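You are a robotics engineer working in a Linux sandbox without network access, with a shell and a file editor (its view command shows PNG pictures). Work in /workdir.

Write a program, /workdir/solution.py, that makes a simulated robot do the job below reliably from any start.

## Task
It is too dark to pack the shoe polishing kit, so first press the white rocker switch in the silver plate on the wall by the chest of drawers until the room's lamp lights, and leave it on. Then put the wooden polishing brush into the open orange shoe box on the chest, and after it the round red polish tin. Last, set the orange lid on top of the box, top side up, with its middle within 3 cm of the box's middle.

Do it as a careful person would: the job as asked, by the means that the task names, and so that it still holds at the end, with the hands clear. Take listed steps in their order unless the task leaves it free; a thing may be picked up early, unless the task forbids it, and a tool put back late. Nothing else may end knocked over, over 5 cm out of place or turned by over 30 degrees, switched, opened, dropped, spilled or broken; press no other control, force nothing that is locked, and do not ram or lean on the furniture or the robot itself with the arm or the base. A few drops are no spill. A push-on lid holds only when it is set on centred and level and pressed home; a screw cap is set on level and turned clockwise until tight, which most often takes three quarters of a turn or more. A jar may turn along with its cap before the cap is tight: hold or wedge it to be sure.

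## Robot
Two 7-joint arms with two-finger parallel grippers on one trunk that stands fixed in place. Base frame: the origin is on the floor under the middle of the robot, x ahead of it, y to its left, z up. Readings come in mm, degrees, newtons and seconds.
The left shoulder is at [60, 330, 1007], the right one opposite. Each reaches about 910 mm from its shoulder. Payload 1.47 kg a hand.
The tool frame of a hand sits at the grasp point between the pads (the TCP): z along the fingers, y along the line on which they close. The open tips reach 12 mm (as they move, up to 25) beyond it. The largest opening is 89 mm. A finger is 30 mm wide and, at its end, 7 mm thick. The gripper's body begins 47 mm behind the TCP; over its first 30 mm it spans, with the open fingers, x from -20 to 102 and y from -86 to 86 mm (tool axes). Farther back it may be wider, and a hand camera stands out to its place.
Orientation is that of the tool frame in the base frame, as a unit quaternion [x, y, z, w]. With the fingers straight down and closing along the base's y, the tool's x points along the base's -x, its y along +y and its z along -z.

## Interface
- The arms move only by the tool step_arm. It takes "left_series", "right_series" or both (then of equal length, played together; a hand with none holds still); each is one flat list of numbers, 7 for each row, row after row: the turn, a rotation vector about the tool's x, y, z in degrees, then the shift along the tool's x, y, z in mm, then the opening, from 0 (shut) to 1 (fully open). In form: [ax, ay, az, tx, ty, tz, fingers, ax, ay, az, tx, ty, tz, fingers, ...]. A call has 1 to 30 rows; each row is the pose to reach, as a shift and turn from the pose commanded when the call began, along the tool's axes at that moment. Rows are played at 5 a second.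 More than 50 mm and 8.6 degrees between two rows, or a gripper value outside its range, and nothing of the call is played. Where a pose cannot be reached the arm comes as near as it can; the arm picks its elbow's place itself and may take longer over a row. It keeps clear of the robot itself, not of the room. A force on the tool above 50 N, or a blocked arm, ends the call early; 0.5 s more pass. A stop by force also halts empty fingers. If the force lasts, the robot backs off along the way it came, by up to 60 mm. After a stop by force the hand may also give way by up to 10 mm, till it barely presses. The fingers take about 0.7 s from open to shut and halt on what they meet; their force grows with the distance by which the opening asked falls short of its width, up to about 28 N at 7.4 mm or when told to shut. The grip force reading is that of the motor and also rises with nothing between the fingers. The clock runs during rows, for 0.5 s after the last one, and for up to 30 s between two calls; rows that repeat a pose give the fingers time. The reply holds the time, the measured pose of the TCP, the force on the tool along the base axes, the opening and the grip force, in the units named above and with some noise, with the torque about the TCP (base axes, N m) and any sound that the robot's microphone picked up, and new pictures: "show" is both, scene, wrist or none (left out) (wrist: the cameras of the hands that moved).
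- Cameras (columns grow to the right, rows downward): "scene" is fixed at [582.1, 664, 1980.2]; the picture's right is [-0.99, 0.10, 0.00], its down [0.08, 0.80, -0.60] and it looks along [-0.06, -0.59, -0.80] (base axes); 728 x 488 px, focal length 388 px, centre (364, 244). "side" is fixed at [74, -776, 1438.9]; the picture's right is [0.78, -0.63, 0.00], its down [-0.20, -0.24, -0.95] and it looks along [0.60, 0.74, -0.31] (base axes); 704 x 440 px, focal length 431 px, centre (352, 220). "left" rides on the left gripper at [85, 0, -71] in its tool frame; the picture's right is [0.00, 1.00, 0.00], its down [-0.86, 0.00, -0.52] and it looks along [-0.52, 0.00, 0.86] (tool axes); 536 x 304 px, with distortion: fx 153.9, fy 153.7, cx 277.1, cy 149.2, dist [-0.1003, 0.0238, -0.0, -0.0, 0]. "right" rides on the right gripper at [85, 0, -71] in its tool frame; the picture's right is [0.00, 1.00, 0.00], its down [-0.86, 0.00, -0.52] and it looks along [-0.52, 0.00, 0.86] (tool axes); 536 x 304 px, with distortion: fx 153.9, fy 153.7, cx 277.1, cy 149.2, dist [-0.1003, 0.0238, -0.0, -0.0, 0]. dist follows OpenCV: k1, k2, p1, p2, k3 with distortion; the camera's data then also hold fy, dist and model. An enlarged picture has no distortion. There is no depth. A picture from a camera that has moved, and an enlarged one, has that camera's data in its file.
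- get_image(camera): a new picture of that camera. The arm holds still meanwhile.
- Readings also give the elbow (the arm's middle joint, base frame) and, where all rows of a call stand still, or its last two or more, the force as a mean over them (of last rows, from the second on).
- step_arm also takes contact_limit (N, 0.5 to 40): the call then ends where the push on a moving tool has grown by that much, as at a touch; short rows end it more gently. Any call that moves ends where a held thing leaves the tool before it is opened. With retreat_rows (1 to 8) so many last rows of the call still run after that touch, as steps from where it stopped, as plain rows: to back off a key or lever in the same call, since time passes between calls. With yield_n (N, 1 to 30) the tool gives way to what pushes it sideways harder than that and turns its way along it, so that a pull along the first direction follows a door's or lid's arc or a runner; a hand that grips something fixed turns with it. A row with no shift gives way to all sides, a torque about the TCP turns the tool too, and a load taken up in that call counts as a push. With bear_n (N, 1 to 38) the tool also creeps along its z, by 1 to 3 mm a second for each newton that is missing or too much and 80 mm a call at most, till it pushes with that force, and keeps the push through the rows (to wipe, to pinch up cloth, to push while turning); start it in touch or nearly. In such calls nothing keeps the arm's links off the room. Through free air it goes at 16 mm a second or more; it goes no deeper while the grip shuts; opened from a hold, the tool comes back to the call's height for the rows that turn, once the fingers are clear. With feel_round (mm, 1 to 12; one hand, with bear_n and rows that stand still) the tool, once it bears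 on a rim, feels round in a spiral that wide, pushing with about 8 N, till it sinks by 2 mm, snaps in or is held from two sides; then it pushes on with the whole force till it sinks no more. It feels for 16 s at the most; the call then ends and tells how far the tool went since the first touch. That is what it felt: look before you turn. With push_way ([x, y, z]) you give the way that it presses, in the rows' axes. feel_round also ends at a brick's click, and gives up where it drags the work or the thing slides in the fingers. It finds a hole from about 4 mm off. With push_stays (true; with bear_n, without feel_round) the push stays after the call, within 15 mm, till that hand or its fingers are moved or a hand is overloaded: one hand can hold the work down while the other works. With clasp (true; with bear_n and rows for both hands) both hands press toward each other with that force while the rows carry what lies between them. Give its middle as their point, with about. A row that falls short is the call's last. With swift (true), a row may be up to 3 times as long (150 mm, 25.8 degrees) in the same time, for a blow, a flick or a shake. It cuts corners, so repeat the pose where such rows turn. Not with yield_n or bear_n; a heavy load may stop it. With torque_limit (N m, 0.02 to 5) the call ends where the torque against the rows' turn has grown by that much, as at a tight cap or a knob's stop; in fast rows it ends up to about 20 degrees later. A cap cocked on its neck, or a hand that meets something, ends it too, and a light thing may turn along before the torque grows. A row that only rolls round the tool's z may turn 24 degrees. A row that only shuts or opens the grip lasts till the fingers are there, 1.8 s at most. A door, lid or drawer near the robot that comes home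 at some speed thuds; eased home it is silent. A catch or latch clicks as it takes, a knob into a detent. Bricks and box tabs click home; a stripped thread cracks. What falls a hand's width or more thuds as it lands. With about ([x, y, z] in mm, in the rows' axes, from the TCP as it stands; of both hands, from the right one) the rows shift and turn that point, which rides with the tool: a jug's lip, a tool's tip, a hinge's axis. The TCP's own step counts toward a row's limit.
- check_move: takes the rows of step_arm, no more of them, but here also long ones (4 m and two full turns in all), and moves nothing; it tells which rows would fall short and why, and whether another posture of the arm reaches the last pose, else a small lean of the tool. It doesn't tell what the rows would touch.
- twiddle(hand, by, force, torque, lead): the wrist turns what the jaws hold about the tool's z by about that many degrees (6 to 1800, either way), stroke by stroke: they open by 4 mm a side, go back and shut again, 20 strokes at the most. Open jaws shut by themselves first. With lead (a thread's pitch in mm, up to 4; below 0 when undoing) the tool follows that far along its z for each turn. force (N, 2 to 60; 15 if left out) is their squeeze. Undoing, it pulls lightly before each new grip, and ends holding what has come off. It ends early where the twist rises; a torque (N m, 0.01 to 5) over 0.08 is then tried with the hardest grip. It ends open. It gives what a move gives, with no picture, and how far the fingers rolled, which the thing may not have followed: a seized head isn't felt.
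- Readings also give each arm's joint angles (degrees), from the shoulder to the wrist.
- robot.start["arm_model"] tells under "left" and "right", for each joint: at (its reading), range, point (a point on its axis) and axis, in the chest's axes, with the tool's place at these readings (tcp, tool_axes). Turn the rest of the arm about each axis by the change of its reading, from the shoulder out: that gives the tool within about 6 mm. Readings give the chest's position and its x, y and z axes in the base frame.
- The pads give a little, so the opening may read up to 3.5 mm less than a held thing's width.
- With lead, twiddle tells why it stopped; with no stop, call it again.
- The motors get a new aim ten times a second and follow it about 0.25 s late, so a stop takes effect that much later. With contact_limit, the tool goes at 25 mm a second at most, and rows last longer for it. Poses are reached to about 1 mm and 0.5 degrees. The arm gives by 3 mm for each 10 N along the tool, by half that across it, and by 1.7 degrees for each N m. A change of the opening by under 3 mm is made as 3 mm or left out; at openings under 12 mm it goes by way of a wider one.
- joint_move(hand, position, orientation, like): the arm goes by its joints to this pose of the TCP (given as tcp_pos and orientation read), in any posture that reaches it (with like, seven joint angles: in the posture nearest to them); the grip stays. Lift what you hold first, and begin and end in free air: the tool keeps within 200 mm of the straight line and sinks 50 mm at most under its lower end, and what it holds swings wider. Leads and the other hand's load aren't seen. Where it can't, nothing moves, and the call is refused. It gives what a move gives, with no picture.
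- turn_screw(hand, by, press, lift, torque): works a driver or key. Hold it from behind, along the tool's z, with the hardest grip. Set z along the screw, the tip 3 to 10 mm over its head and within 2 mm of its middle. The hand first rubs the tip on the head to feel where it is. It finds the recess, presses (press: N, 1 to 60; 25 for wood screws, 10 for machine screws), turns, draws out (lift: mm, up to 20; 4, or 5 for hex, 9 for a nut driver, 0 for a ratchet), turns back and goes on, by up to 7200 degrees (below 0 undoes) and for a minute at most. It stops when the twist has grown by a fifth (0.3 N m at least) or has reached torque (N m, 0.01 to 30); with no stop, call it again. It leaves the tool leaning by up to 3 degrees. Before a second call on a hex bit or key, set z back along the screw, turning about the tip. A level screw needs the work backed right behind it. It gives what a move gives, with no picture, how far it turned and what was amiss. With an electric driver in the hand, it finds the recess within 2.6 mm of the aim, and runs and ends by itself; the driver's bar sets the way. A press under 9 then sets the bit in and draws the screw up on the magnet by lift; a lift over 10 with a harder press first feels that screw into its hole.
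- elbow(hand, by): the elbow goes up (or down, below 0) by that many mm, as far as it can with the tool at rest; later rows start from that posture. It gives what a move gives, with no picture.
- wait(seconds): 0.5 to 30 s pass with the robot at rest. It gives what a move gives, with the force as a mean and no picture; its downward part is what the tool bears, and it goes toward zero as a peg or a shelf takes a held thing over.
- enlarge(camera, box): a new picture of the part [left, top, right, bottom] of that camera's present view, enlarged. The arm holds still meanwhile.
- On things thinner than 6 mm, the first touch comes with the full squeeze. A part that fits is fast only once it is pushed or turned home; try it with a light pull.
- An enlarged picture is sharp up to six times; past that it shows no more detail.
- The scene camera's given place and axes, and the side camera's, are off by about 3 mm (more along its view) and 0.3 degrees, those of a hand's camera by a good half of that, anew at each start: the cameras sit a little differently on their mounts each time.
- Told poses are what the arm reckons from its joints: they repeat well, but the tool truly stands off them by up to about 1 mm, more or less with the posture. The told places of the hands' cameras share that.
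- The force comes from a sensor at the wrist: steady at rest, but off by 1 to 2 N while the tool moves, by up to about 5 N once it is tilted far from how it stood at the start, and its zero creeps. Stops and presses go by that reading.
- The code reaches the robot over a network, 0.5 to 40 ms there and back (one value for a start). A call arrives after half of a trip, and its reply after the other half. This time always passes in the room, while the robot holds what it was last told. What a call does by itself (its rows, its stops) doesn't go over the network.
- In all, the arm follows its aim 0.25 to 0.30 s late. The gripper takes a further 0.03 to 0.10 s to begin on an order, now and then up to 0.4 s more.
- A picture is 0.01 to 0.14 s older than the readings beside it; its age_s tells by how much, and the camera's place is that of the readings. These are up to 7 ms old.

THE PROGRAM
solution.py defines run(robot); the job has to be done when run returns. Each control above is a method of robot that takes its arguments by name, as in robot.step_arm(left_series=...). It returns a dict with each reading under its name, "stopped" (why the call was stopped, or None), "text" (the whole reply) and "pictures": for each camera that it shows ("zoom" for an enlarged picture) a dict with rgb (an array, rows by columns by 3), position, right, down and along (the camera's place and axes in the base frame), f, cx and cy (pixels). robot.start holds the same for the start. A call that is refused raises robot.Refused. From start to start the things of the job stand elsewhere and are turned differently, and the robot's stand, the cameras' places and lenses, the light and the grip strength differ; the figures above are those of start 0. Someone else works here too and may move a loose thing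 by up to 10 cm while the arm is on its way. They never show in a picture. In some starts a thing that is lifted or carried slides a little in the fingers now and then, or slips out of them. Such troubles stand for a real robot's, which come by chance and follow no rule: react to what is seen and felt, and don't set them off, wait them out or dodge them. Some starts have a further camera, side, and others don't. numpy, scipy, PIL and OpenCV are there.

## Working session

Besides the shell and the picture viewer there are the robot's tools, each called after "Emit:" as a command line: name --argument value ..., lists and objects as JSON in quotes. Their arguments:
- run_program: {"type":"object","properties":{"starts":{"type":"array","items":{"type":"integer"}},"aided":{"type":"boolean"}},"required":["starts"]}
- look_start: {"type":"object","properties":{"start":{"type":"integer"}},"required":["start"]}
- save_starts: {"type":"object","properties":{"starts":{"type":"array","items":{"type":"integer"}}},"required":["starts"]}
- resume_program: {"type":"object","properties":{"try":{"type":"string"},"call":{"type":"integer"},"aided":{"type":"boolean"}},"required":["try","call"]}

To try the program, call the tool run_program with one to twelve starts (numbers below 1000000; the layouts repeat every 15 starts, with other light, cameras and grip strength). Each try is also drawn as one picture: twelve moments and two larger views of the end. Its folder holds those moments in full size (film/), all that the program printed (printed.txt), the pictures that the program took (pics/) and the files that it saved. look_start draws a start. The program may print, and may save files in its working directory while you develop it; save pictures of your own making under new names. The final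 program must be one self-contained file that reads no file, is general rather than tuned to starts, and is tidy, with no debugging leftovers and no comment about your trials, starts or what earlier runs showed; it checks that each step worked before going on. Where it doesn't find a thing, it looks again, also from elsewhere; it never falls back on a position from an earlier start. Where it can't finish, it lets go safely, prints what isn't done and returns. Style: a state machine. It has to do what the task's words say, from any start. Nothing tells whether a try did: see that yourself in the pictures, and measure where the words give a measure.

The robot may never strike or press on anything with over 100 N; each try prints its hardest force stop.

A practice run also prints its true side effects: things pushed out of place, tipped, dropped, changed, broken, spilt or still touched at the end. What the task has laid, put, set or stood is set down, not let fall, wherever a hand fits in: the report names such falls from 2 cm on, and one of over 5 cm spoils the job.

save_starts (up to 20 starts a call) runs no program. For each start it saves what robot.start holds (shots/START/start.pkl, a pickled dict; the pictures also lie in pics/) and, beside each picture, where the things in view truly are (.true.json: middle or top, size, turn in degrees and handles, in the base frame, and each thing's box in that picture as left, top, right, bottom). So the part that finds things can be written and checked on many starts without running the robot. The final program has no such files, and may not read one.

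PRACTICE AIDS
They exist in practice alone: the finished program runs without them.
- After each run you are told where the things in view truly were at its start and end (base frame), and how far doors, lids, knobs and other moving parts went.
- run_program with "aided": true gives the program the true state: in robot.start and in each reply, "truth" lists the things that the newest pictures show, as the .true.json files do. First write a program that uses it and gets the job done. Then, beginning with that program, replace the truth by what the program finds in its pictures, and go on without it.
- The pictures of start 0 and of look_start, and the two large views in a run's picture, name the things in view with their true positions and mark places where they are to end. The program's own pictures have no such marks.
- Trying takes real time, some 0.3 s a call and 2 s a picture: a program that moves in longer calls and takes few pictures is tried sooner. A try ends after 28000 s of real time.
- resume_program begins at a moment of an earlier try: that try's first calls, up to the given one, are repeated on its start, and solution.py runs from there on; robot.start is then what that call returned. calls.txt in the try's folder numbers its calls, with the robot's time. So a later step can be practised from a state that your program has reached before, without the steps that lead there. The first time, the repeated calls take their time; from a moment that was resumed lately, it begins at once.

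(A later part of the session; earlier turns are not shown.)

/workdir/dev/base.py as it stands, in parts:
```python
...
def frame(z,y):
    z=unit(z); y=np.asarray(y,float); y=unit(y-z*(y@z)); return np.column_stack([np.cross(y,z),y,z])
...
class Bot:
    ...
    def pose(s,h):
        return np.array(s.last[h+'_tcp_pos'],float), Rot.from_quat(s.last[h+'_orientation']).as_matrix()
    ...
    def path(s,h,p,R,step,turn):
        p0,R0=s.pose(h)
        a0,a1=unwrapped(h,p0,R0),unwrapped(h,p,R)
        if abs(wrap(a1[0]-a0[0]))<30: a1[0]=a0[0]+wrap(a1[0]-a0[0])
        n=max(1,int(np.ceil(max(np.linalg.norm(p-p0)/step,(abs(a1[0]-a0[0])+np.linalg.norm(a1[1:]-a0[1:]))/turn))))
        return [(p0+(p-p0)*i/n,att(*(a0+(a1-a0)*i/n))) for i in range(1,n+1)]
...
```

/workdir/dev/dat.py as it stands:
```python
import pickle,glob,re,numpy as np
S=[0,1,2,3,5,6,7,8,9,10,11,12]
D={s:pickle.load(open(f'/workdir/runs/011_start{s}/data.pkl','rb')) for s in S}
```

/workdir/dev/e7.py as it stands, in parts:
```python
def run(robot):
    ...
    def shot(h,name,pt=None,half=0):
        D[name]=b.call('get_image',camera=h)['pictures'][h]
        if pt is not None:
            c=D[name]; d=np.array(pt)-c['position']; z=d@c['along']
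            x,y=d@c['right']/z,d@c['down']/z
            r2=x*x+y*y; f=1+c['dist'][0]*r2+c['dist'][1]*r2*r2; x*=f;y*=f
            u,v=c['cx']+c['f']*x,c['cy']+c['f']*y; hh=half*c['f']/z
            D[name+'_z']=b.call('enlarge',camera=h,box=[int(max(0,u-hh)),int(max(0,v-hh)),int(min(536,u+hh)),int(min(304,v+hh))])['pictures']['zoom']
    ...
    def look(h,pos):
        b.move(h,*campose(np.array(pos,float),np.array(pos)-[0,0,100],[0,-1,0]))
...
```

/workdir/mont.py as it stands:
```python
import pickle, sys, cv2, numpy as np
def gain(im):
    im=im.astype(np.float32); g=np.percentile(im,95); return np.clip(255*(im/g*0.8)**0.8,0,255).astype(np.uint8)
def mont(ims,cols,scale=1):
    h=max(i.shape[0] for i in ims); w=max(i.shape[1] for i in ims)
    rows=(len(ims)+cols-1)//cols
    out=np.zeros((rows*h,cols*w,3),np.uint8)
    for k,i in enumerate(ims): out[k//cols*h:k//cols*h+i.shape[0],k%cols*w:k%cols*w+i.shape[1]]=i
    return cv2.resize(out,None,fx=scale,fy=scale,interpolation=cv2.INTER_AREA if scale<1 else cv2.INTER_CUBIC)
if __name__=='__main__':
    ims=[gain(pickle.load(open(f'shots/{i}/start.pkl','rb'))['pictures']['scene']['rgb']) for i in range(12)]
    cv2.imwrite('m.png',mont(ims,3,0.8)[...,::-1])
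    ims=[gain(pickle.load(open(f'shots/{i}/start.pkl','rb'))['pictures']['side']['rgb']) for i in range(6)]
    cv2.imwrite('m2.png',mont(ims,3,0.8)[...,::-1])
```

View /workdir/v_brush_z.png

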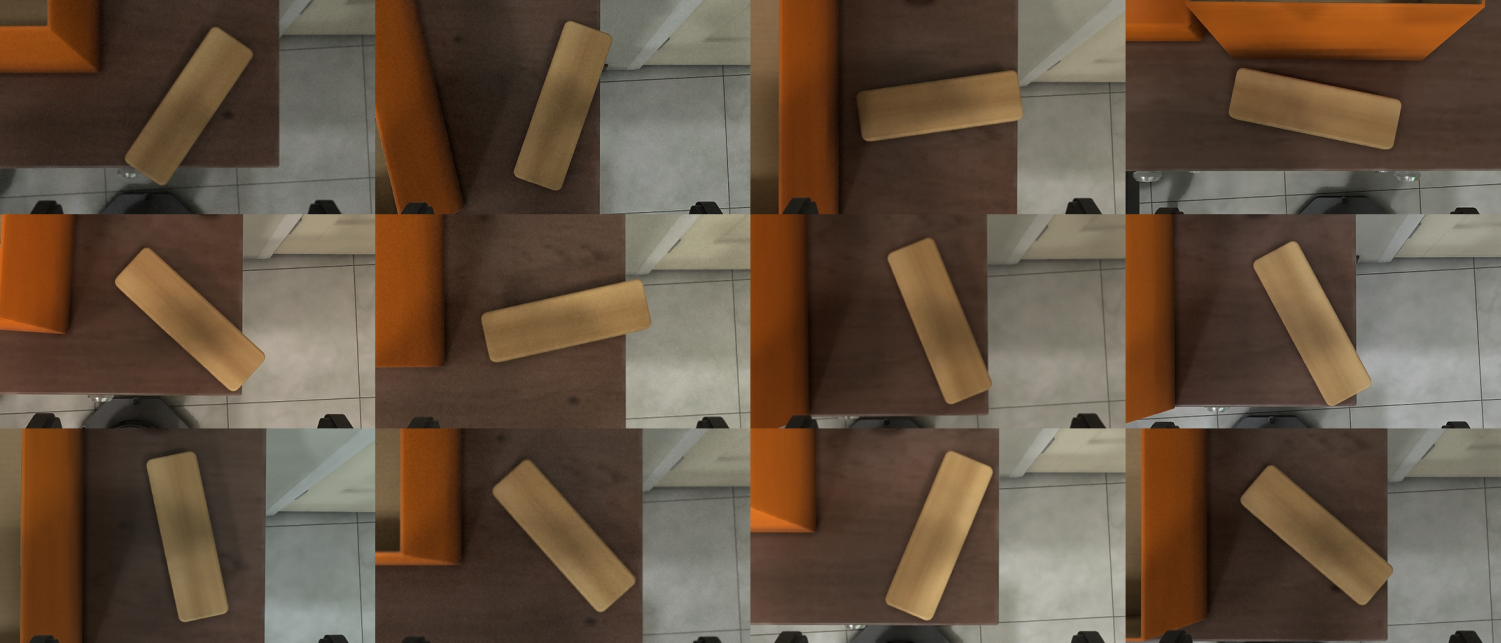

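```bash
mkdir -p /workdir/src; cd /workdir/src; cat > a_head.py <<'E'
"""Switch on the lamp, pack the brush and the tin into the shoe box and close the box with its lid.

Lengths are in mm and angles in degrees, in the robot's base frame. The robot faces the wall.
"""
from dataclasses import dataclass, field, replace
from itertools import product
from typing import Callable

import cv2
import numpy as np
from scipy.optimize import least_squares
from scipy.spatial.transform import Rotation

AHEAD, LEFT, UP = np.eye(3)
HANDS = ("right", "left")
SIDE = {"left": 1.0, "right": -1.0}


class Setback(Exception):
    """A step did not work; the job goes on from a fresh look."""


E
cat > b_geo.py <<'E'
# ---------------------------------------------------------------- geometry

def unit(vector):
    return np.asarray(vector, float) / np.linalg.norm(vector)


def wrap(angle, period=360):
    return (angle + period / 2) % period - period / 2


def turned(rotation_vector):
    return Rotation.from_rotvec(rotation_vector, degrees=True).as_matrix()


def azimuth(vector):
    return float(np.degrees(np.arctan2(vector[1], vector[0])))


def heading(angle):
    return np.array([np.cos(np.radians(angle)), np.sin(np.radians(angle)), 0.0])


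def attitude(spin, swing_x=0.0, swing_y=0.0):
    """Tool axes with the fingers down and the camera toward `spin`, then swung toward x and y."""
    return turned([swing_y, -swing_x, 0]) @ turned(spin * UP) @ np.diag([1.0, -1.0, -1.0])


def attitude_angles(axes):
    """The inverse of `attitude`."""
    fingers = axes[:, 2]
    level = max(np.hypot(*fingers[:2]), 1e-9)
    swing = fingers[:2] / level * np.degrees(np.arctan2(level, -fingers[2]))
    return np.array([azimuth(turned([-swing[1], swing[0], 0]) @ axes[:, 0]), *swing])


@dataclass(frozen=True, eq=False)
class Pose:
    at: np.ndarray
    axes: np.ndarray = field(default_factory=lambda: np.eye(3))

    @classmethod
    def level(cls, x, y, z, yaw=0.0):
        return cls(np.array([x, y, z], float), turned(yaw * UP))

    @property
    def yaw(self):
        return azimuth(self.axes[:, 0])

    def place(self, points):
        return np.asarray(points) @ self.axes.T + self.at

    def local(self, points):
        return (points - self.at) @ self.axes

    def inverse(self):
        return Pose(-self.at @ self.axes, self.axes.T)

    def shifted(self, shift):
        return Pose(self.at + shift, self.axes)

    def at_height(self, z):
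        return self.shifted((z - self.at[2]) * UP)

    def __matmul__(self, other):
        return Pose(self.place(other.at), self.axes @ other.axes)


@dataclass(frozen=True, eq=False)
class Block:
    """A cuboid whose edges along its own z are rounded by `radius`."""
    pose: Pose
    size: np.ndarray
    radius: float = 0.0

    @classmethod
    def between(cls, *spans):
        spans = np.array(spans, float)
        return cls(Pose(spans.mean(1)), np.abs(spans[:, 1] - spans[:, 0]))

    @property
    def at(self):
        return self.pose.at

    @property
    def top(self):
        return self.at[2] + self.size[2] / 2

    @property
    def bottom(self):
        return self.at[2] - self.size[2] / 2

    def moved(self, motion):
        return replace(self, pose=motion @ self.pose)

    def distance_from_above(self, points):
        beyond = np.abs(self.pose.local(points)[..., :2]) - self.size[:2] / 2 + self.radius
        x, y = beyond[..., 0], beyond[..., 1]
        return np.hypot(np.maximum(x, 0), np.maximum(y, 0)) + np.minimum(np.maximum(x, y), 0) - self.radius

    def distance(self, points):
        aside = self.distance_from_above(points)
        over = np.abs((points - self.at) @ self.pose.axes[:, 2]) - self.size[2] / 2
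        return np.hypot(np.maximum(aside, 0), np.maximum(over, 0)) + np.minimum(np.maximum(aside, over), 0)

    def hides(self, eye, points):
        start = self.pose.local(eye)
        run = self.pose.local(points) - start
        run[np.abs(run) < 1e-6] = 1e-6
        one, other = (-self.size / 2 - start) / run, (self.size / 2 - start) / run
        return np.maximum(np.minimum(one, other).max(-1), 0) < np.minimum(np.maximum(one, other).min(-1), 1)

    def outline(self, step):
        """Points round the top face, with their outward normals."""
        half = self.size[:2] / 2 - self.radius
        points, normals = [], []
        for quarter in range(4):
            out, along = heading(90 * quarter), heading(90 * quarter + 90)
            depth, extent = half[quarter % 2], half[1 - quarter % 2]
            for offset in np.linspace(-extent, extent, int(np.ceil(2 * extent / step)) + 1):
                points.append(out * (depth + self.radius) + along * offset)
                normals.append(out)
            for angle in np.linspace(0, 90, int(1.6 * self.radius / step) + 2)[1:-1]:
                normals.append(heading(90 * quarter + angle))
                points.append(out * depth + along * extent + normals[-1] * self.radius)
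        return self.pose.place(points + UP * self.size[2] / 2), np.array(normals) @ self.pose.axes.T

    def frame_points(self, step=14):
        """Points along all edges, to stand for the block in tests of clearance."""
        ring = self.outline(step)[0]
        corners = self.outline(1e9)[0]
        down = -self.pose.axes[:, 2] * self.size[2]
        shares = np.linspace(0, 1, int(np.ceil(self.size[2] / step)) + 1)[1:-1]
        points = np.vstack([ring, ring + down] + [corners + share * down for share in shares])
        return np.unique(points.round(3), axis=0)


def clearance(points, blocks):
    """The least distance of each set of points (last but one axis) from the blocks."""
    return np.min([block.distance(points).min(-1) for block in blocks], axis=0)


E
cat > c_things.py <<'E'
# ---------------------------------------------------------------- the things and the gripper

def ramp(values, zero, one):
    return np.clip((values - zero) / (one - zero), 0, 1)


def orange(warmth, yellowness):
    return ramp(yellowness, 0.4, 0.65) * ramp(warmth, 0.25, 0.45)


def tan(warmth, yellowness):
    return ramp(yellowness - 0.55 * warmth, 0.0, 0.09) * ramp(warmth, 0.05, 0.12) * ramp(warmth, 0.42, 0.3)


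def red(warmth, yellowness):
    return ramp(warmth - yellowness, 0.3, 0.55)


def brown(warmth, yellowness):
    return ramp(warmth, 0.08, 0.18) * ramp(warmth, 0.55, 0.4) * ramp(yellowness - 0.55 * warmth, 0.06, -0.01)


@dataclass(frozen=True)
class Kind:
    """What a thing looks like. Its colour reaches `skirt` down its sides and ends `inset` inside them."""
    name: str
    size: tuple
    radius: float
    colour: Callable
    skirt: float
    inset: float = 0.0

    def block(self, x, y, top, yaw):
        return Block(Pose.level(x, y, top - self.size[2] / 2, yaw), np.array(self.size, float), self.radius)


BRUSH = Kind("brush", (150, 46, 37), 6, tan, skirt=16)
TIN = Kind("tin", (74, 74, 22), 37, red, skirt=21)
LID = Kind("lid", (319, 199, 36), 0, orange, skirt=36)
BOX = Kind("box", (311, 191, 116), 0, tan, skirt=0, inset=3)
CHEST = Kind("chest", (413, 690, 860), 0, brown, skirt=0)
CARD = 3.0
SEAT_DEPTH = 31.0
PLATE_SIZE = (84, 84)
ROCKER_SIZE = (44, 58)

FULL_OPENING = 88.8
CAMERA_MOUNT = Pose(np.array([85.0, 0.0, -71.0]), turned([0, -31.1, 0]) @ turned(90 * UP))


def fingertip(width):
    """How far the fingertips reach beyond the TCP at an opening."""
    return float(np.interp(width, [0, 30, 46, 58, 74, 89], [24.4, 24.8, 23.2, 21.3, 17.4, 12.0]))


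def gripper_blocks(width):
    """The hand and the wrist in the tool frame."""
    tip = fingertip(width)
    knuckle = np.interp(width, [0, 58, 89], [51, 76, 86])
    blocks = [Block.between((-22, 29), (-51, 51), (-100, -47)),
              Block.between((-38, 38), (-55, 55), (-175, -100)),
              Block.between((-57, -33), (-17, 17), (-118, -80)),
              Block.between((29, 73), (-15, 15), (-110, -80)),
              Block.between((73, 111), (-20, 20), (-97, -65)),
              replace(Block.between((-48, 48), (-48, 48), (-295, -175)), radius=48)]
    for side in (1, -1):
        pad = side * width / 2
        blocks += [Block.between((-16, 16), (pad, pad + side * 7), (tip - 11, tip)),
                   Block.between((-16, 16), (pad, pad + side * 13), (tip - 40, tip - 11)),
                   Block.between((-16, 16), (pad, pad + side * 27), (tip - 58, tip - 36)),
                   Block.between((-8, 8), (pad, side * knuckle), (tip - 86, tip - 54))]
    return blocks


def box_walls(box):
    length, width, height = box.size / 2
    walls = [Block.between((side * length, side * (length - CARD)), (-width, width), (-height, height))
             for side in (1, -1)]
    walls += [Block.between((-length, length), (side * width, side * (width - CARD)), (-height, height))
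              for side in (1, -1)]
    return [wall.moved(box.pose) for wall in walls]


E
cat > d_vision.py <<'E'
# ---------------------------------------------------------------- vision

class Picture:
    """A calibrated picture, read at points of the room. `blinds` are the robot's parts in its view."""

    def __init__(self, data, blinds=(), cast=None):
        self.eye = np.array(data["position"], float)
        self.axes = np.column_stack([data["right"], data["down"], data["along"]])
        self.focal = np.array([data["f"], data.get("fy", data["f"])])
        self.centre = np.array([data["cx"], data["cy"]])
        self.distortion = data.get("dist", (0.0, 0.0))
        self.rgb = cv2.GaussianBlur(np.asarray(data["rgb"], np.float32), (0, 0), 0.8) + 6
        self.extent = np.array(self.rgb.shape[1::-1])
        self.blinds = list(blinds)
        self.cast = self._gripper_cast() if cast is None else cast

    def _gripper_cast(self):
        """The colour cast, from the grey body of the gripper at the foot of a hand camera's picture."""
        column = int(self.centre[0])
        return -np.diff(np.log(np.median(self.rgb[-20:, column - 60:column + 60], axis=(0, 1))))

    def pixels(self, points):
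        """Where points fall in the picture, and whether they fall within it."""
        local = (points - self.eye) @ self.axes
        plane = local[..., :2] / np.maximum(local[..., 2:], 1e-3)
        square = np.minimum((plane ** 2).sum(-1, keepdims=True), 9)
        pixels = self.centre + self.focal * plane * (
            1 + self.distortion[0] * square + self.distortion[1] * square ** 2)
        return pixels, ((pixels >= 1) & (pixels <= self.extent - 2)).all(-1)

    def _read(self, points, blinds):
        pixels, seen = self.pixels(points)
        for block in self.blinds + list(blinds):
            seen[seen] = ~block.hides(self.eye, points[seen])
        pixels = np.clip(pixels, 0, self.extent).astype(np.float32)
        return np.log(cv2.remap(self.rgb, pixels, None, cv2.INTER_LINEAR, borderMode=cv2.BORDER_REPLICATE)), seen

    def brightness(self, points):
        """The log of the brightness at a grid of points, and which of them are in view."""
        colours, seen = self._read(points, ())
        return colours.mean(-1), seen

    def likeness(self, colour, points, blinds):
        """How well a grid of points has the colour, from 0 to 1, and which of them are in view."""
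        colours, seen = self._read(points, blinds)
        chroma = -np.diff(colours) - self.cast
        return colour(chroma[..., 0], chroma[..., 1]), seen


def level_grid(low, high, z, step):
    x, y = np.meshgrid(np.arange(low[0], high[0], step), np.arange(low[1], high[1], step), indexing="ij")
    return np.dstack([x, y, np.full_like(x, z)])


def correlate(image, kernel):
    return cv2.filter2D(image.astype(np.float32), -1, kernel.astype(np.float32), borderType=cv2.BORDER_CONSTANT)


def search(picture, kind, top, area, blinds):
    """The best match within `area` of a patch of the thing's colour and shape, and its score up to 1."""
    step = max(3.0, min(kind.size[:2]) / 35)
    band = 12 + 2 * step
    reach = step * np.ceil((np.hypot(*kind.size[:2]) / 2 + band) / step)
    half = np.abs(area.pose.axes[:2, :2]) @ area.size[:2] / 2 + reach
    grid = level_grid(area.at[:2] - half, area.at[:2] + half, top, step)
    likeness, seen = picture.likeness(kind.colour, grid, blinds)
    evidence = (2 * likeness - 1) * seen
    allowed = area.distance_from_above(grid) < 0
    offsets = level_grid((-reach, -reach), (reach + step / 2, reach + step / 2), top, step)
    best_score, best = -1.0, None
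    for yaw in [0] if 2 * kind.radius == kind.size[0] else range(-90, 90, 5):
        distance = kind.block(0, 0, top, yaw).distance_from_above(offsets) + kind.inset
        inside, around = distance < 0, (distance > 0) & (distance < band)
        margin = inside & (distance > -band)
        kernel = (inside / inside.sum() + margin / margin.sum() - 2 * around / around.sum()) / 4
        score = np.where(allowed, correlate(evidence, kernel), -1)
        peak = np.unravel_index(score.argmax(), score.shape)
        if score[peak] > best_score:
            best_score, best = float(score[peak]), kind.block(*grid[peak], yaw)
    return best, best_score


def edge_points(picture, kind, block, span, blinds):
    """Where the thing's colour ends, up to `span` from its outline; also how many points were tried."""
    points, normals = block.outline(max(3.0, block.size[1] / 25))
    drop = kind.skirt * (((picture.eye - points) * normals).sum(-1) > 0)
    points = points - kind.inset * normals - drop[:, None] * UP
    blur = max(1.0, 1.2 * np.linalg.norm(block.at + UP * block.size[2] / 2 - picture.eye) / picture.focal[0])
    offsets = np.arange(-span - 2 * blur, span + 2 * blur, blur / 3)
    likeness, seen = picture.likeness(kind.colour, points[:, None] + offsets[:, None] * normals[:, None], blinds)
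    fall = cv2.blur(likeness, (5, 1))
    fall = np.pad(fall[:, :-6] - fall[:, 6:], ((0, 0), (3, 3)))
    peak = (fall * (1 - 0.3 * np.abs(offsets) / span)).argmax(1)
    near = np.abs(np.arange(len(offsets)) - peak[:, None]) <= 5
    weight = np.maximum(fall - fall.max(1, keepdims=True) / 2, 0) * near + 1e-9
    found = points + normals * ((weight * offsets).sum(1) / weight.sum(1))[:, None]
    tried = seen.all(1)
    good = tried & (fall.max(1) > 0.3)
    return found[good], drop[good], int(tried.sum())


def refine(pictures, kind, block, blinds, free_height=False, spans=(16, 8, 5)):
    """Fit a thing's outline to its edges. Gives the block and the share of the visible outline that agrees."""
    agreement = 0.0
    for span in spans:
        edges = [edge_points(picture, kind, block, span, blinds) for picture in pictures]
        points, drop = (np.concatenate([edge[part] for edge in edges]) for part in (0, 1))
        if len(points) < 12:
            return block, 0.0
        eyes = np.concatenate([np.tile(picture.eye, (len(edge[0]), 1)) for picture, edge in zip(pictures, edges)])
        rays = (points - eyes) / (points - eyes)[:, 2:]
        start = np.array([*block.at[:2], block.top, block.pose.yaw])
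        stiffness = np.array([0.02, 0.02, 0.02 if free_height else 100, 0.02])

        def misfit(change):
            values = start + change
            hits = eyes + rays * (values[2] - drop - eyes[:, 2])[:, None]
            return np.r_[kind.block(*values).distance_from_above(hits) + kind.inset, stiffness * change]

        fit = least_squares(misfit, np.zeros(4), loss="cauchy", f_scale=span / 5)
        block = kind.block(*(start + fit.x))
        agreement = (np.abs(fit.fun[:-4]) < 3).sum() / sum(edge[2] for edge in edges)
    return block, float(agreement)


def find_rocker(picture, wall_places, low, high):
    """The middle of a rocker in its square plate, on a wall at one of the given x, and its contrast."""
    best_score, best = 0.0, None
    for x in wall_places:
        step = float(np.clip(0.7 * (x - picture.eye[0]) / picture.focal[0], 0.5, 2.0))
        grid = np.roll(level_grid(low, high, x, step), 1, axis=-1)
        brightness, seen = picture.brightness(grid)
        seen = cv2.erode(seen.astype(np.uint8), np.ones((5, 5), np.uint8))
        strengths = []
        for axis in (0, 1):
            slope = np.gradient(cv2.GaussianBlur(brightness, (0, 0), 1.0), axis=axis) * seen
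            for size in (PLATE_SIZE, ROCKER_SIZE):
                window = (int(0.4 * size[1 - axis] / step) * 2 + 1, 1)
                lines = cv2.blur(np.abs(cv2.blur(slope, (5, 1) if axis == 0 else (1, 5))),
                                 window if axis == 0 else window[::-1])
                lines = np.maximum(lines - np.median(lines[seen > 0]), 1e-4) if seen.any() else lines + 1e-4
                shift = int(round(size[axis] / 2 / step))
                strengths += [np.roll(lines, side * shift, axis) for side in (1, -1)]
        score = np.exp(np.log(strengths).mean(0))
        peak = np.unravel_index(score.argmax(), score.shape)
        if score[peak] > best_score:
            best_score, best = float(score[peak]), grid[peak]
    return best, best_score


E
cat a_head.py b_geo.py c_things.py d_vision.py > ../dev/lib.py
cd ..; cat > dev/tv.py <<'E'
import sys,time; sys.path.insert(0,'dev')
from dat import *
from lib import *
np.set_printoptions(suppress=True,precision=1,linewidth=200)
NAMES={BOX:'shoe box',LID:'box lid',BRUSH:'black polishing brush',TIN:'sealed shoe polish tin'}
def pic(d,raw=None):
    if raw is not None: return Picture(d,raw.blinds,raw.cast)
    cam=Pose(np.array(d['position']),np.column_stack([d['right'],d['down'],d['along']]))
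    tool=cam@CAMERA_MOUNT.inverse()
    bl=gripper_blocks(89); bl=bl[:1]+bl[6:]
    return Picture(d,[b.moved(tool) for b in bl])
def err(b,t): return np.array([*(b.at-t['centre']),wrap(b.pose.yaw-t['yaw'],180)])
if __name__=='__main__':
  for s in S:
    T=D[s]['T']; wall=T['light switch rocker']['centre'][0]+13
    area=Block.between((wall-450,wall),(-400,600),(0,1))
    p=pic(D[s]['over']); blinds=[]
    print('==',s)
    for k,key in ((BOX,'box'),(LID,'lid'),(BRUSH,'brush'),(TIN,'tin')):
        t0=time.time()
        b,sc=search(p,k,860+k.size[2],area,blinds); t1=time.time()
        b2,q=refine([p],k,b,blinds)
        r=pic(D[s][key]); z=pic(D[s][key+'_z'],r)
        b3,q3=refine([r],k,b2,blinds); b4,q4=refine([z],k,b2,blinds); b5,q5=refine([z],k,b2,blinds,True)
        print('%5s %.2f'%(k.name,sc),err(b,T[NAMES[k]]),err(b2,T[NAMES[k]]),'%.2f'%q,'|',err(b3,T[NAMES[k]]),'%.2f'%q3,err(b4,T[NAMES[k]]),'%.2f'%q4,err(b5,T[NAMES[k]]),'%.2fs'%(t1-t0))
        if k is BOX: blinds=[b4]
E
python dev/tv.py
```

```text
== 0
  box 0.77 [-0.1  1.1  0.   0. ] [ 4.7  2.  -0.   0.5] 0.80 | [ 4.2  1.1 -0.   0.5] 0.93 [ 3.2  1.1 -0.   0. ] 0.94 [ 3.8  1.1 -2.2  0.1] 0.13s
  lid 0.69 [-5.8  2.1  0.   0. ] [ 0.7  3.  -0.   0.6] 0.91 | [ 0.7  0.9 -0.   0.3] 0.78 [-1.4  0.6 -0.   0.5] 0.96 [-0.7  0.3 -1.6  0.4] 0.13s
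brush 0.79 [ 6.   2.   0.5 -1. ] [5.9 7.2 0.5 0.7] 0.52 | [4.5 4.1 0.5 0.1] 0.64 [ 1.1  0.8  0.5 -0.2] 1.00 [ 1.3  0.7 -0.6 -0.2] 0.31s
  tin 0.77 [ 0.  3.  0. 38.] [ 8.5  3.4 -0.  38. ] 0.64 | [ 1.5  2.3 -0.  38. ] 0.86 [-0.3  1.  -0.  38. ] 0.95 [ 3.3  1.  -8.1 38. ] 0.12s
== 1
  box 0.83 [ 5.7  4.2  0.  -3. ] [ 5.8  4.   0.  -0.4] 0.86 | [5.2 2.5 0.  0.4] 0.71 [3.1 2.  0.  0.5] 0.90 [2.7 2.  2.7 0.4] 0.12s
  lid 0.76 [-1.5  7.8  0.   0. ] [2.9 9.6 0.  0. ] 0.90 | [ 2.9 -0.8  0.   0.2] 0.74 [ 2.  -3.   0.   0.4] 0.91 [ 1.2 -3.5  3.1  0.4] 0.14s
brush 0.85 [ 4.   7.   0.5 -1. ] [3.3 6.3 0.5 0.2] 0.71 | [ 2.2  4.7  0.5 -0.6] 0.68 [1.2 1.3 0.5 0.3] 1.00 [1.1 1.3 1.6 0.3] 0.35s
  tin 0.79 [ -1.   5.   0. -35.] [  8.1   2.7  -0.  -35. ] 0.51 | [  1.4   2.9  -0.  -35. ] 0.81 [  0.3   1.4  -0.  -35.1] 0.93 [  3.9   1.4  -8.1 -35. ] 0.11s
== 2
  box 0.74 [1.8 0.2 0.  0. ] [ 7.  -0.4 -0.   0.2] 0.83 | [ 5.7  0.5  0.  -0. ] 0.91 [ 3.9 -0.5 -0.  -0.2] 0.94 [ 3.9 -0.5 -0.1 -0.2] 0.12s
  lid 0.66 [-3.4 -2.4  0.   0. ] [ 2.8 -0.6 -0.   0.4] 0.82 | [-0.3 -2.3  0.   0.2] 0.76 [-1.7  0.2  0.   0.1] 0.90 [-2.3  1.6  2.7  0. ] 0.12s
brush 0.71 [1.  1.  0.5 2. ] [ 0.3  3.   0.5 -0. ] 0.57 | [1.  2.4 0.5 0.2] 0.62 [2.  0.5 0.5 0.4] 1.00 [1.1 2.  5.2 0.3] 0.32s
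  tin 0.76 [ -3.   0.   0. -51.] [ 10.5   1.5  -0.  -50.9] 0.53 | [  2.2   0.4  -0.  -51. ] 0.78 [  0.4  -1.1  -0.  -50.9] 0.80 [  5.2  -1.1 -10.3 -50.9] 0.13s
== 3
  box 0.72 [3.2 5.1 0.  1. ] [3.8 1.9 0.  0.3] 0.80 | [ 5.9 -0.5  0.   0.3] 0.63 [-0.5 -1.4  0.   0.7] 0.65 [ 0.4 -0.9  5.7  0.4] 0.12s
  lid 0.66 [-4.5  3.3  0.   0. ] [1.3 7.2 0.  0.1] 0.93 | [ 2.7 -0.9  0.   0.1] 0.82 [ 1.  -0.3 -0.   0.1] 0.96 [ 1.2 -0.3 -1.1  0.1] 0.13s
brush 0.77 [1.  1.  0.5 2. ] [-3.3 -0.1  0.5  1.4] 0.52 | [-2.6 -1.6  0.5  1.3] 0.52 [-1.2 -0.4  0.5  0.6] 1.00 [-1.7 -0.3  4.3  0.5] 0.34s
  tin 0.76 [  1.   1.   0. -26.] [  8.3   1.5  -0.  -25.9] 0.64 | [  1.5   0.2  -0.  -25.9] 0.94 [  0.2  -1.   -0.  -25.9] 1.00 [  1.3  -1.   -2.9 -25.9] 0.13s
== 5
  box 0.88 [ 9.   0.7  0.  -2. ] [ 7.3 -0.1  0.  -0.5] 0.81 | [ 6.5 -2.9  0.  -0.8] 0.51 [ 5.5 -1.8  0.  -0.8] 0.89 [ 3.4 -1.2  3.3 -0.6] 0.12s
  lid 0.79 [4.9 2.1 0.  0. ] [ 4.7  2.5  0.  -0.2] 0.94 | [-3.7 -5.   0.  -0.2] 0.80 [-1.3 -3.  -0.  -0.2] 0.98 [-1.  -3.2 -0.6 -0.2] 0.13s
brush 0.82 [ 4.   3.   0.5 -3. ] [ 2.   4.   0.5 -0.7] 0.62 | [ 1.2  2.8  0.5 -0.3] 0.70 [ 1.9 -0.7  0.5 -0.7] 1.00 [ 1.6 -0.8  2.3 -0.7] 0.35s
  tin 0.79 [ 3.  3.  0. 67.] [ 5.1 -0.5 -0.  67. ] 0.81 | [ 3.6  0.6 -0.  67. ] 0.94 [ 2.2 -1.4 -0.  67. ] 0.99 [ 4.2 -1.4 -4.8 67. ] 0.14s
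== 6
  box 0.77 [3.4 1.1 0.  0. ] [ 5.6 -0.5 -0.   0. ] 0.89 | [4.8 0.1 0.  0.5] 0.76 [ 3.3 -1.1  0.   0. ] 0.94 [ 2.7 -1.1  2.  -0. ] 0.12s
  lid 0.69 [-2.5  2.1  0.   0. ] [ 3.1  2.5 -0.   0.2] 0.93 | [ 4.7 -1.4 -0.   0.3] 0.93 [ 3.5 -1.2 -0.   0.3] 0.97 [ 3.7 -1.3 -0.7  0.3] 0.13s
brush 0.79 [ 3.   2.   0.5 -2. ] [6.1 5.4 0.5 0.3] 0.52 | [0.8 0.6 0.5 1.3] 0.67 [ 0.9 -0.9  0.5  0.4] 1.00 [ 0.7 -0.9  1.7  0.4] 0.32s
  tin 0.76 [  2.   0.   0. -56.] [  8.1  -0.4  -0.  -56. ] 0.69 | [  3.3   0.   -0.  -56. ] 1.00 [  1.7  -1.2  -0.  -56. ] 1.00 [  3.2  -1.3  -3.9 -56. ] 0.13s
== 7
  box 0.88 [5.1 1.1 0.  0. ] [ 5.7  1.4  0.  -0. ] 0.74 | [6.2 0.2 0.  0.5] 0.67 [ 2.  -0.1  0.   0.5] 0.94 [ 2.1 -0.1 -0.3  0.5] 0.12s
  lid 0.72 [-4.4  2.1  0.   0. ] [-0.5  6.3 -0.   0.5] 0.87 | [2.  5.  0.  0.1] 0.72 [0.3 2.7 0.  0.1] 0.81 [-0.9  1.   4.7 -0. ] 0.13s
brush 0.77 [ 2.   4.   0.5 -2. ] [3.1 6.9 0.5 0.3] 0.58 | [1.3 3.3 0.5 0.2] 0.66 [ 0.4 -0.5  0.5 -0.2] 1.00 [ 0.3 -0.6  1.3 -0.1] 0.33s
  tin 0.77 [ 1.  3.  0. 73.] [ 7.2  2.4 -0.  73.1] 0.60 | [ 1.4  0.4 -0.  73.1] 0.88 [ 0.1 -0.8 -0.  73.1] 0.99 [ 2.9 -0.8 -6.7 73.1] 0.14s
== 8
  box 0.84 [1.6 5.7 0.  0. ] [4.7 4.4 0.  0.1] 0.69 | [4.7 2.5 0.  0.3] 0.63 [ 1.5  2.8  0.  -0.1] 0.85 [-1.3  2.9  4.2  0.3] 0.13s
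  lid 0.70 [-2.4  8.9  0.   0. ] [-1.6  8.  -0.  -0.2] 0.90 | [ 2.1  4.3  0.  -0.2] 0.78 [ 0.9  0.6  0.  -0. ] 0.85 [ 0.1 -0.6  3.4 -0.1] 0.13s
brush 0.83 [0.  7.  0.5 2. ] [0.9 7.2 0.5 0.9] 0.67 | [0.1 5.7 0.5 0.7] 0.69 [-1.   2.7  0.5  0.1] 1.00 [-1.4  2.6  2.7  0.1] 0.32s
  tin 0.79 [-2.  6.  0. 87.] [ 0.4  4.9 -0.  87. ] 0.74 | [ 1.   4.3 -0.  87. ] 0.95 [-0.1  2.6 -0.  87. ] 1.00 [ 1.1  2.7 -3.2 87. ] 0.14s
== 9
  box 0.81 [0.9 5.7 0.  0. ] [ 4.2  3.6  0.  -0.3] 0.81 | [2.5 0.9 0.  0.2] 0.81 [ 1.1  0.5  0.  -0.3] 0.94 [ 0.6  0.5  1.1 -0.3] 0.12s
  lid 0.66 [ 0.5 14.6  0.   0. ] [ 4.1 13.6 -0.  -0.4] 0.88 | [ 3.9 -0.8  0.  -0.2] 0.79 [ 2.7  1.   0.  -0.1] 0.93 [ 2.1  2.2  2.9 -0.2] 0.14s
brush 0.77 [-1.   5.   0.5  2. ] [-1.9  8.1  0.5 -0.1] 0.51 | [-1.   4.5  0.5 -0.3] 0.53 [-0.3  1.3  0.5 -0.9] 1.00 [-0.7  1.3  3.8 -0.8] 0.33s
  tin 0.78 [ -3.   4.   0. -10.] [ -2.8   3.7  -0.  -10. ] 0.55 | [  0.8   0.7  -0.  -10. ] 0.93 [ -0.5  -0.3  -0.  -10. ] 0.90 [  2.9  -0.3  -7.9 -10. ] 0.14s
== 10
  box 0.86 [2.2 4.8 0.  0. ] [ 5.7  3.  -0.   0.3] 0.90 | [5.4 2.2 0.  0.4] 0.57 [1.4 0.5 0.  0.3] 0.82 [1.6 0.4 3.5 0. ] 0.14s
  lid 0.65 [-2.7 10.1  0.   0. ] [ 2.6  9.2 -0.   0.5] 0.86 | [ 2.2 -3.8  0.   0.3] 0.77 [ 0.7 -1.8  0.   0.3] 0.82 [-0.2  0.2  3.6  0.1] 0.13s
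brush 0.72 [ 0.   2.   0.5 -2. ] [-4.   4.2  0.5  0.3] 0.48 | [-3.2  1.6  0.5  0.4] 0.52 [-0.5 -0.2  0.5 -0.4] 1.00 [-1.1  0.1  6.2 -0.3] 0.36s
  tin 0.73 [ 0.  4.  0. -8.] [ 8.9  2.4 -0.  -8.1] 0.53 | [ 1.4  2.  -0.  -8.1] 0.82 [-0.   0.3 -0.  -8.1] 1.00 [ 2.2  0.2 -5.6 -8.1] 0.15s
== 11
  box 0.91 [4.9 0.2 0.  0. ] [6.1 1.9 0.  0.1] 0.90 | [ 5.3 -0.7  0.   0.1] 0.54 [3.7 0.7 0.  0.2] 0.93 [1.7 0.8 3.1 0.2] 0.14s
  lid 0.69 [-0.8  3.3  0.   0. ] [ 1.5  5.5 -0.   0.2] 0.88 | [ 1.9 -3.9  0.  -0.4] 0.80 [ 0.1 -2.7 -0.  -0.1] 0.98 [ 0.2 -2.7 -0.3 -0.1] 0.13s
brush 0.81 [ 3.   0.   0.5 -2. ] [ 3.3 -3.8  0.5  0.2] 0.52 | [ 2.1 -2.5  0.5  0.5] 0.52 [ 0.1 -0.2  0.5  0.5] 1.00 [-0.4 -0.1  4.7  0.5] 0.37s
  tin 0.78 [ 0.  1.  0. 20.] [ 4.1  2.3 -0.  20. ] 1.00 | [ 2.6  1.1 -0.  20. ] 1.00 [ 0.8 -0.3 -0.  20. ] 1.00 [ 2.5 -0.3 -4.2 20. ] 0.14s
== 12
  box 0.89 [3.9 1.1 0.  0. ] [ 6.9 -1.  -0.   0. ] 0.80 | [ 6.  -0.6  0.   0.3] 0.62 [ 3.8 -2.3  0.  -0.1] 0.94 [ 2.7 -2.2  2.4 -0. ] 0.14s
  lid 0.73 [1.  2.1 0.  0. ] [ 4.   2.3 -0.  -0.6] 0.87 | [ 2.1  2.2  0.  -0. ] 0.74 [ 1.1  0.   0.  -0.1] 1.00 [ 0.7  0.2  1.9 -0.1] 0.15s
brush 0.81 [3.  2.  0.5 1. ] [1.7 3.6 0.5 0.2] 0.59 | [ 2.8  0.8  0.5 -2.2] 0.61 [ 1.  -1.8  0.5  0.1] 1.00 [ 0.4 -2.   3.9  0.3] 0.36s
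  tin 0.78 [  2.   0.   0. -69.] [  3.4  -0.6  -0.  -69. ] 0.61 | [  2.5  -0.7  -0.  -69. ] 0.91 [  1.2  -2.3  -0.  -69. ] 0.99 [  3.   -2.4  -4.6 -69. ] 0.14s
```

```bash
cd /workdir; python -c "
import sys; sys.path.insert(0,'dev')
from dat import *
from mont import *
ims=[]
for s in (0,5,3):
  for k,(u,v) in (('box_z',(300,15)),('box_z',(170,240)),('box',(290,15)),('tin_z',None)):
    i=D[s][k]['rgb']
  for k,(u,v) in (('box_z',(300,15)),('box_z',(170,240)),('box',(290,15))):
    i=D[s][k]['rgb'][v:v+60,u:u+80]; ims.append(cv2.resize(i,None,fx=5,fy=5,interpolation=0))
  ims.append(D[s]['tin_z']['rgb'][:300,68:468])
cv2.imwrite('m.png',mont(ims,4,1)[...,::-1])
"
```

```text
Traceback (most recent call last):
  File "<string>", line 7, in <module>
    for k,(u,v) in (('box_z',(300,15)),('box_z',(170,240)),('box',(290,15)),('tin_z',None)):
          ^^^^^
TypeError: cannot unpack non-iterable NoneType object
```

View /workdir/m.png

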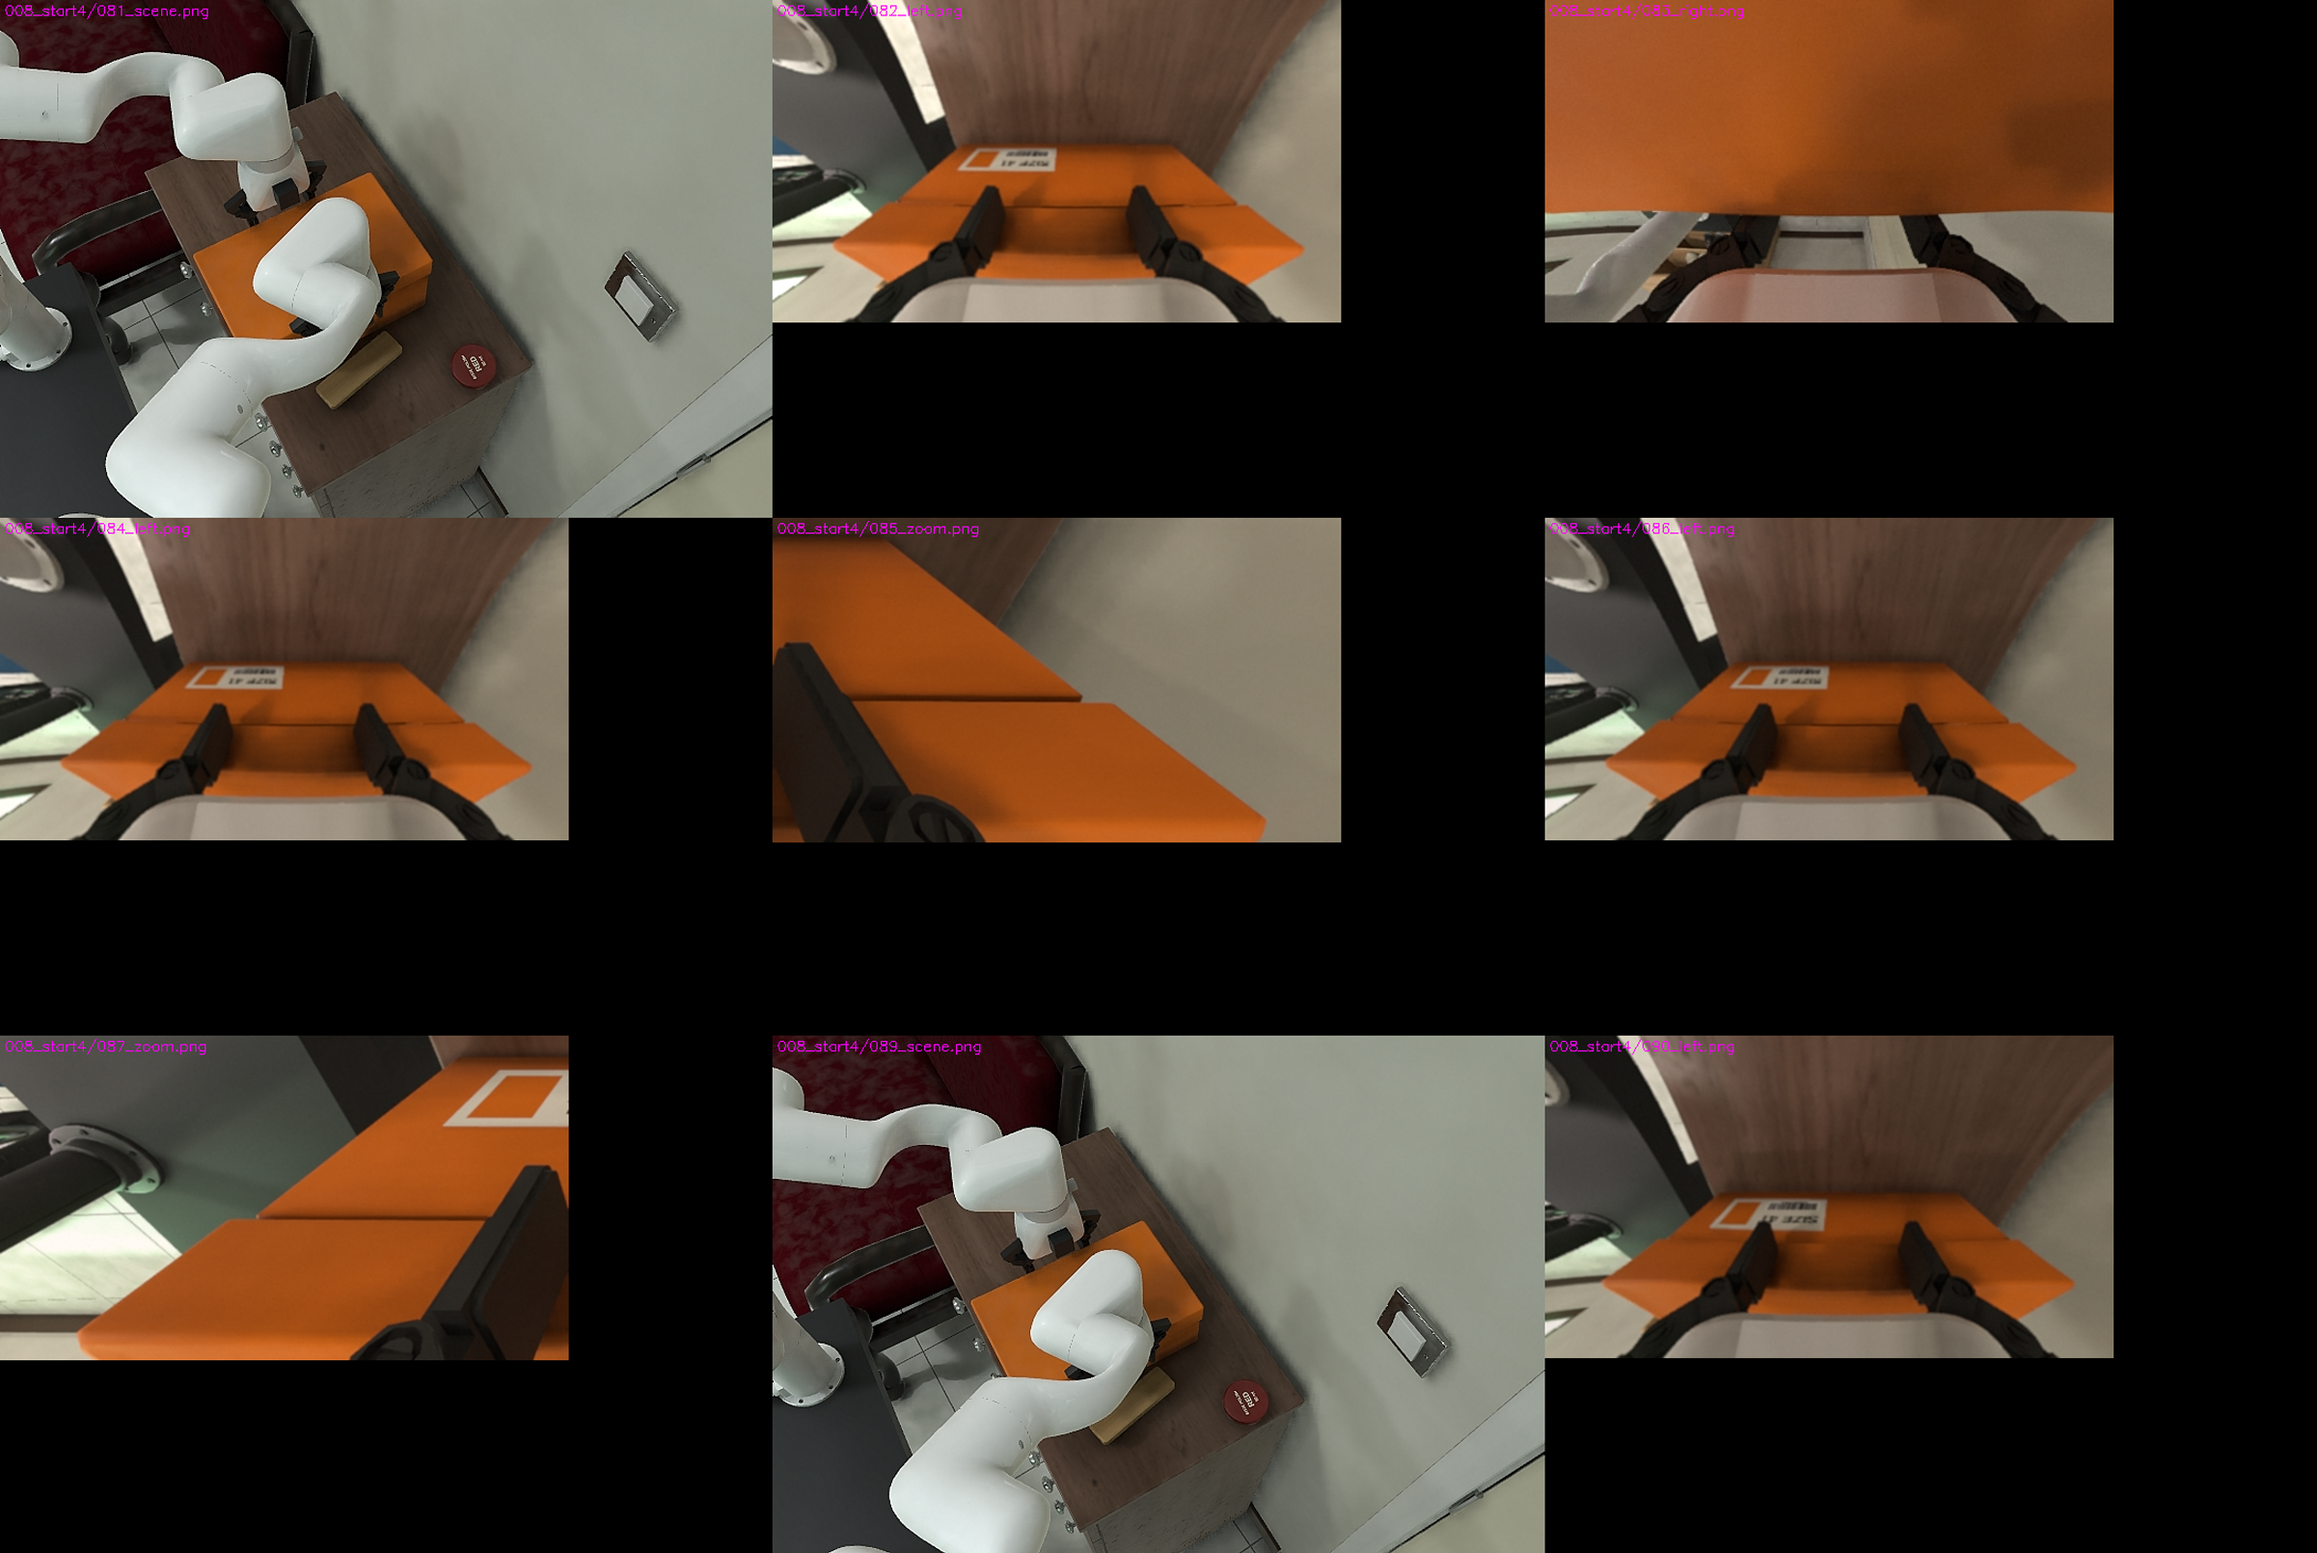

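```bash
cd /workdir; python -c "
import sys; sys.path.insert(0,'dev')
from dat import *
from mont import *
ims=[]
for s in (0,5):
  for k,(u,v) in (('box_z',(300,15)),('box_z',(170,240)),('box',(270,15))):
    i=D[s][k]['rgb'][v:v+60,u:u+80]; ims.append(cv2.resize(i,None,fx=5,fy=5,interpolation=0))
  ims.append(D[s]['tin_z']['rgb'][:300,68:468])
cv2.imwrite('m.png',mont(ims,4,1)[...,::-1])
"
```

```text
(no output)
```

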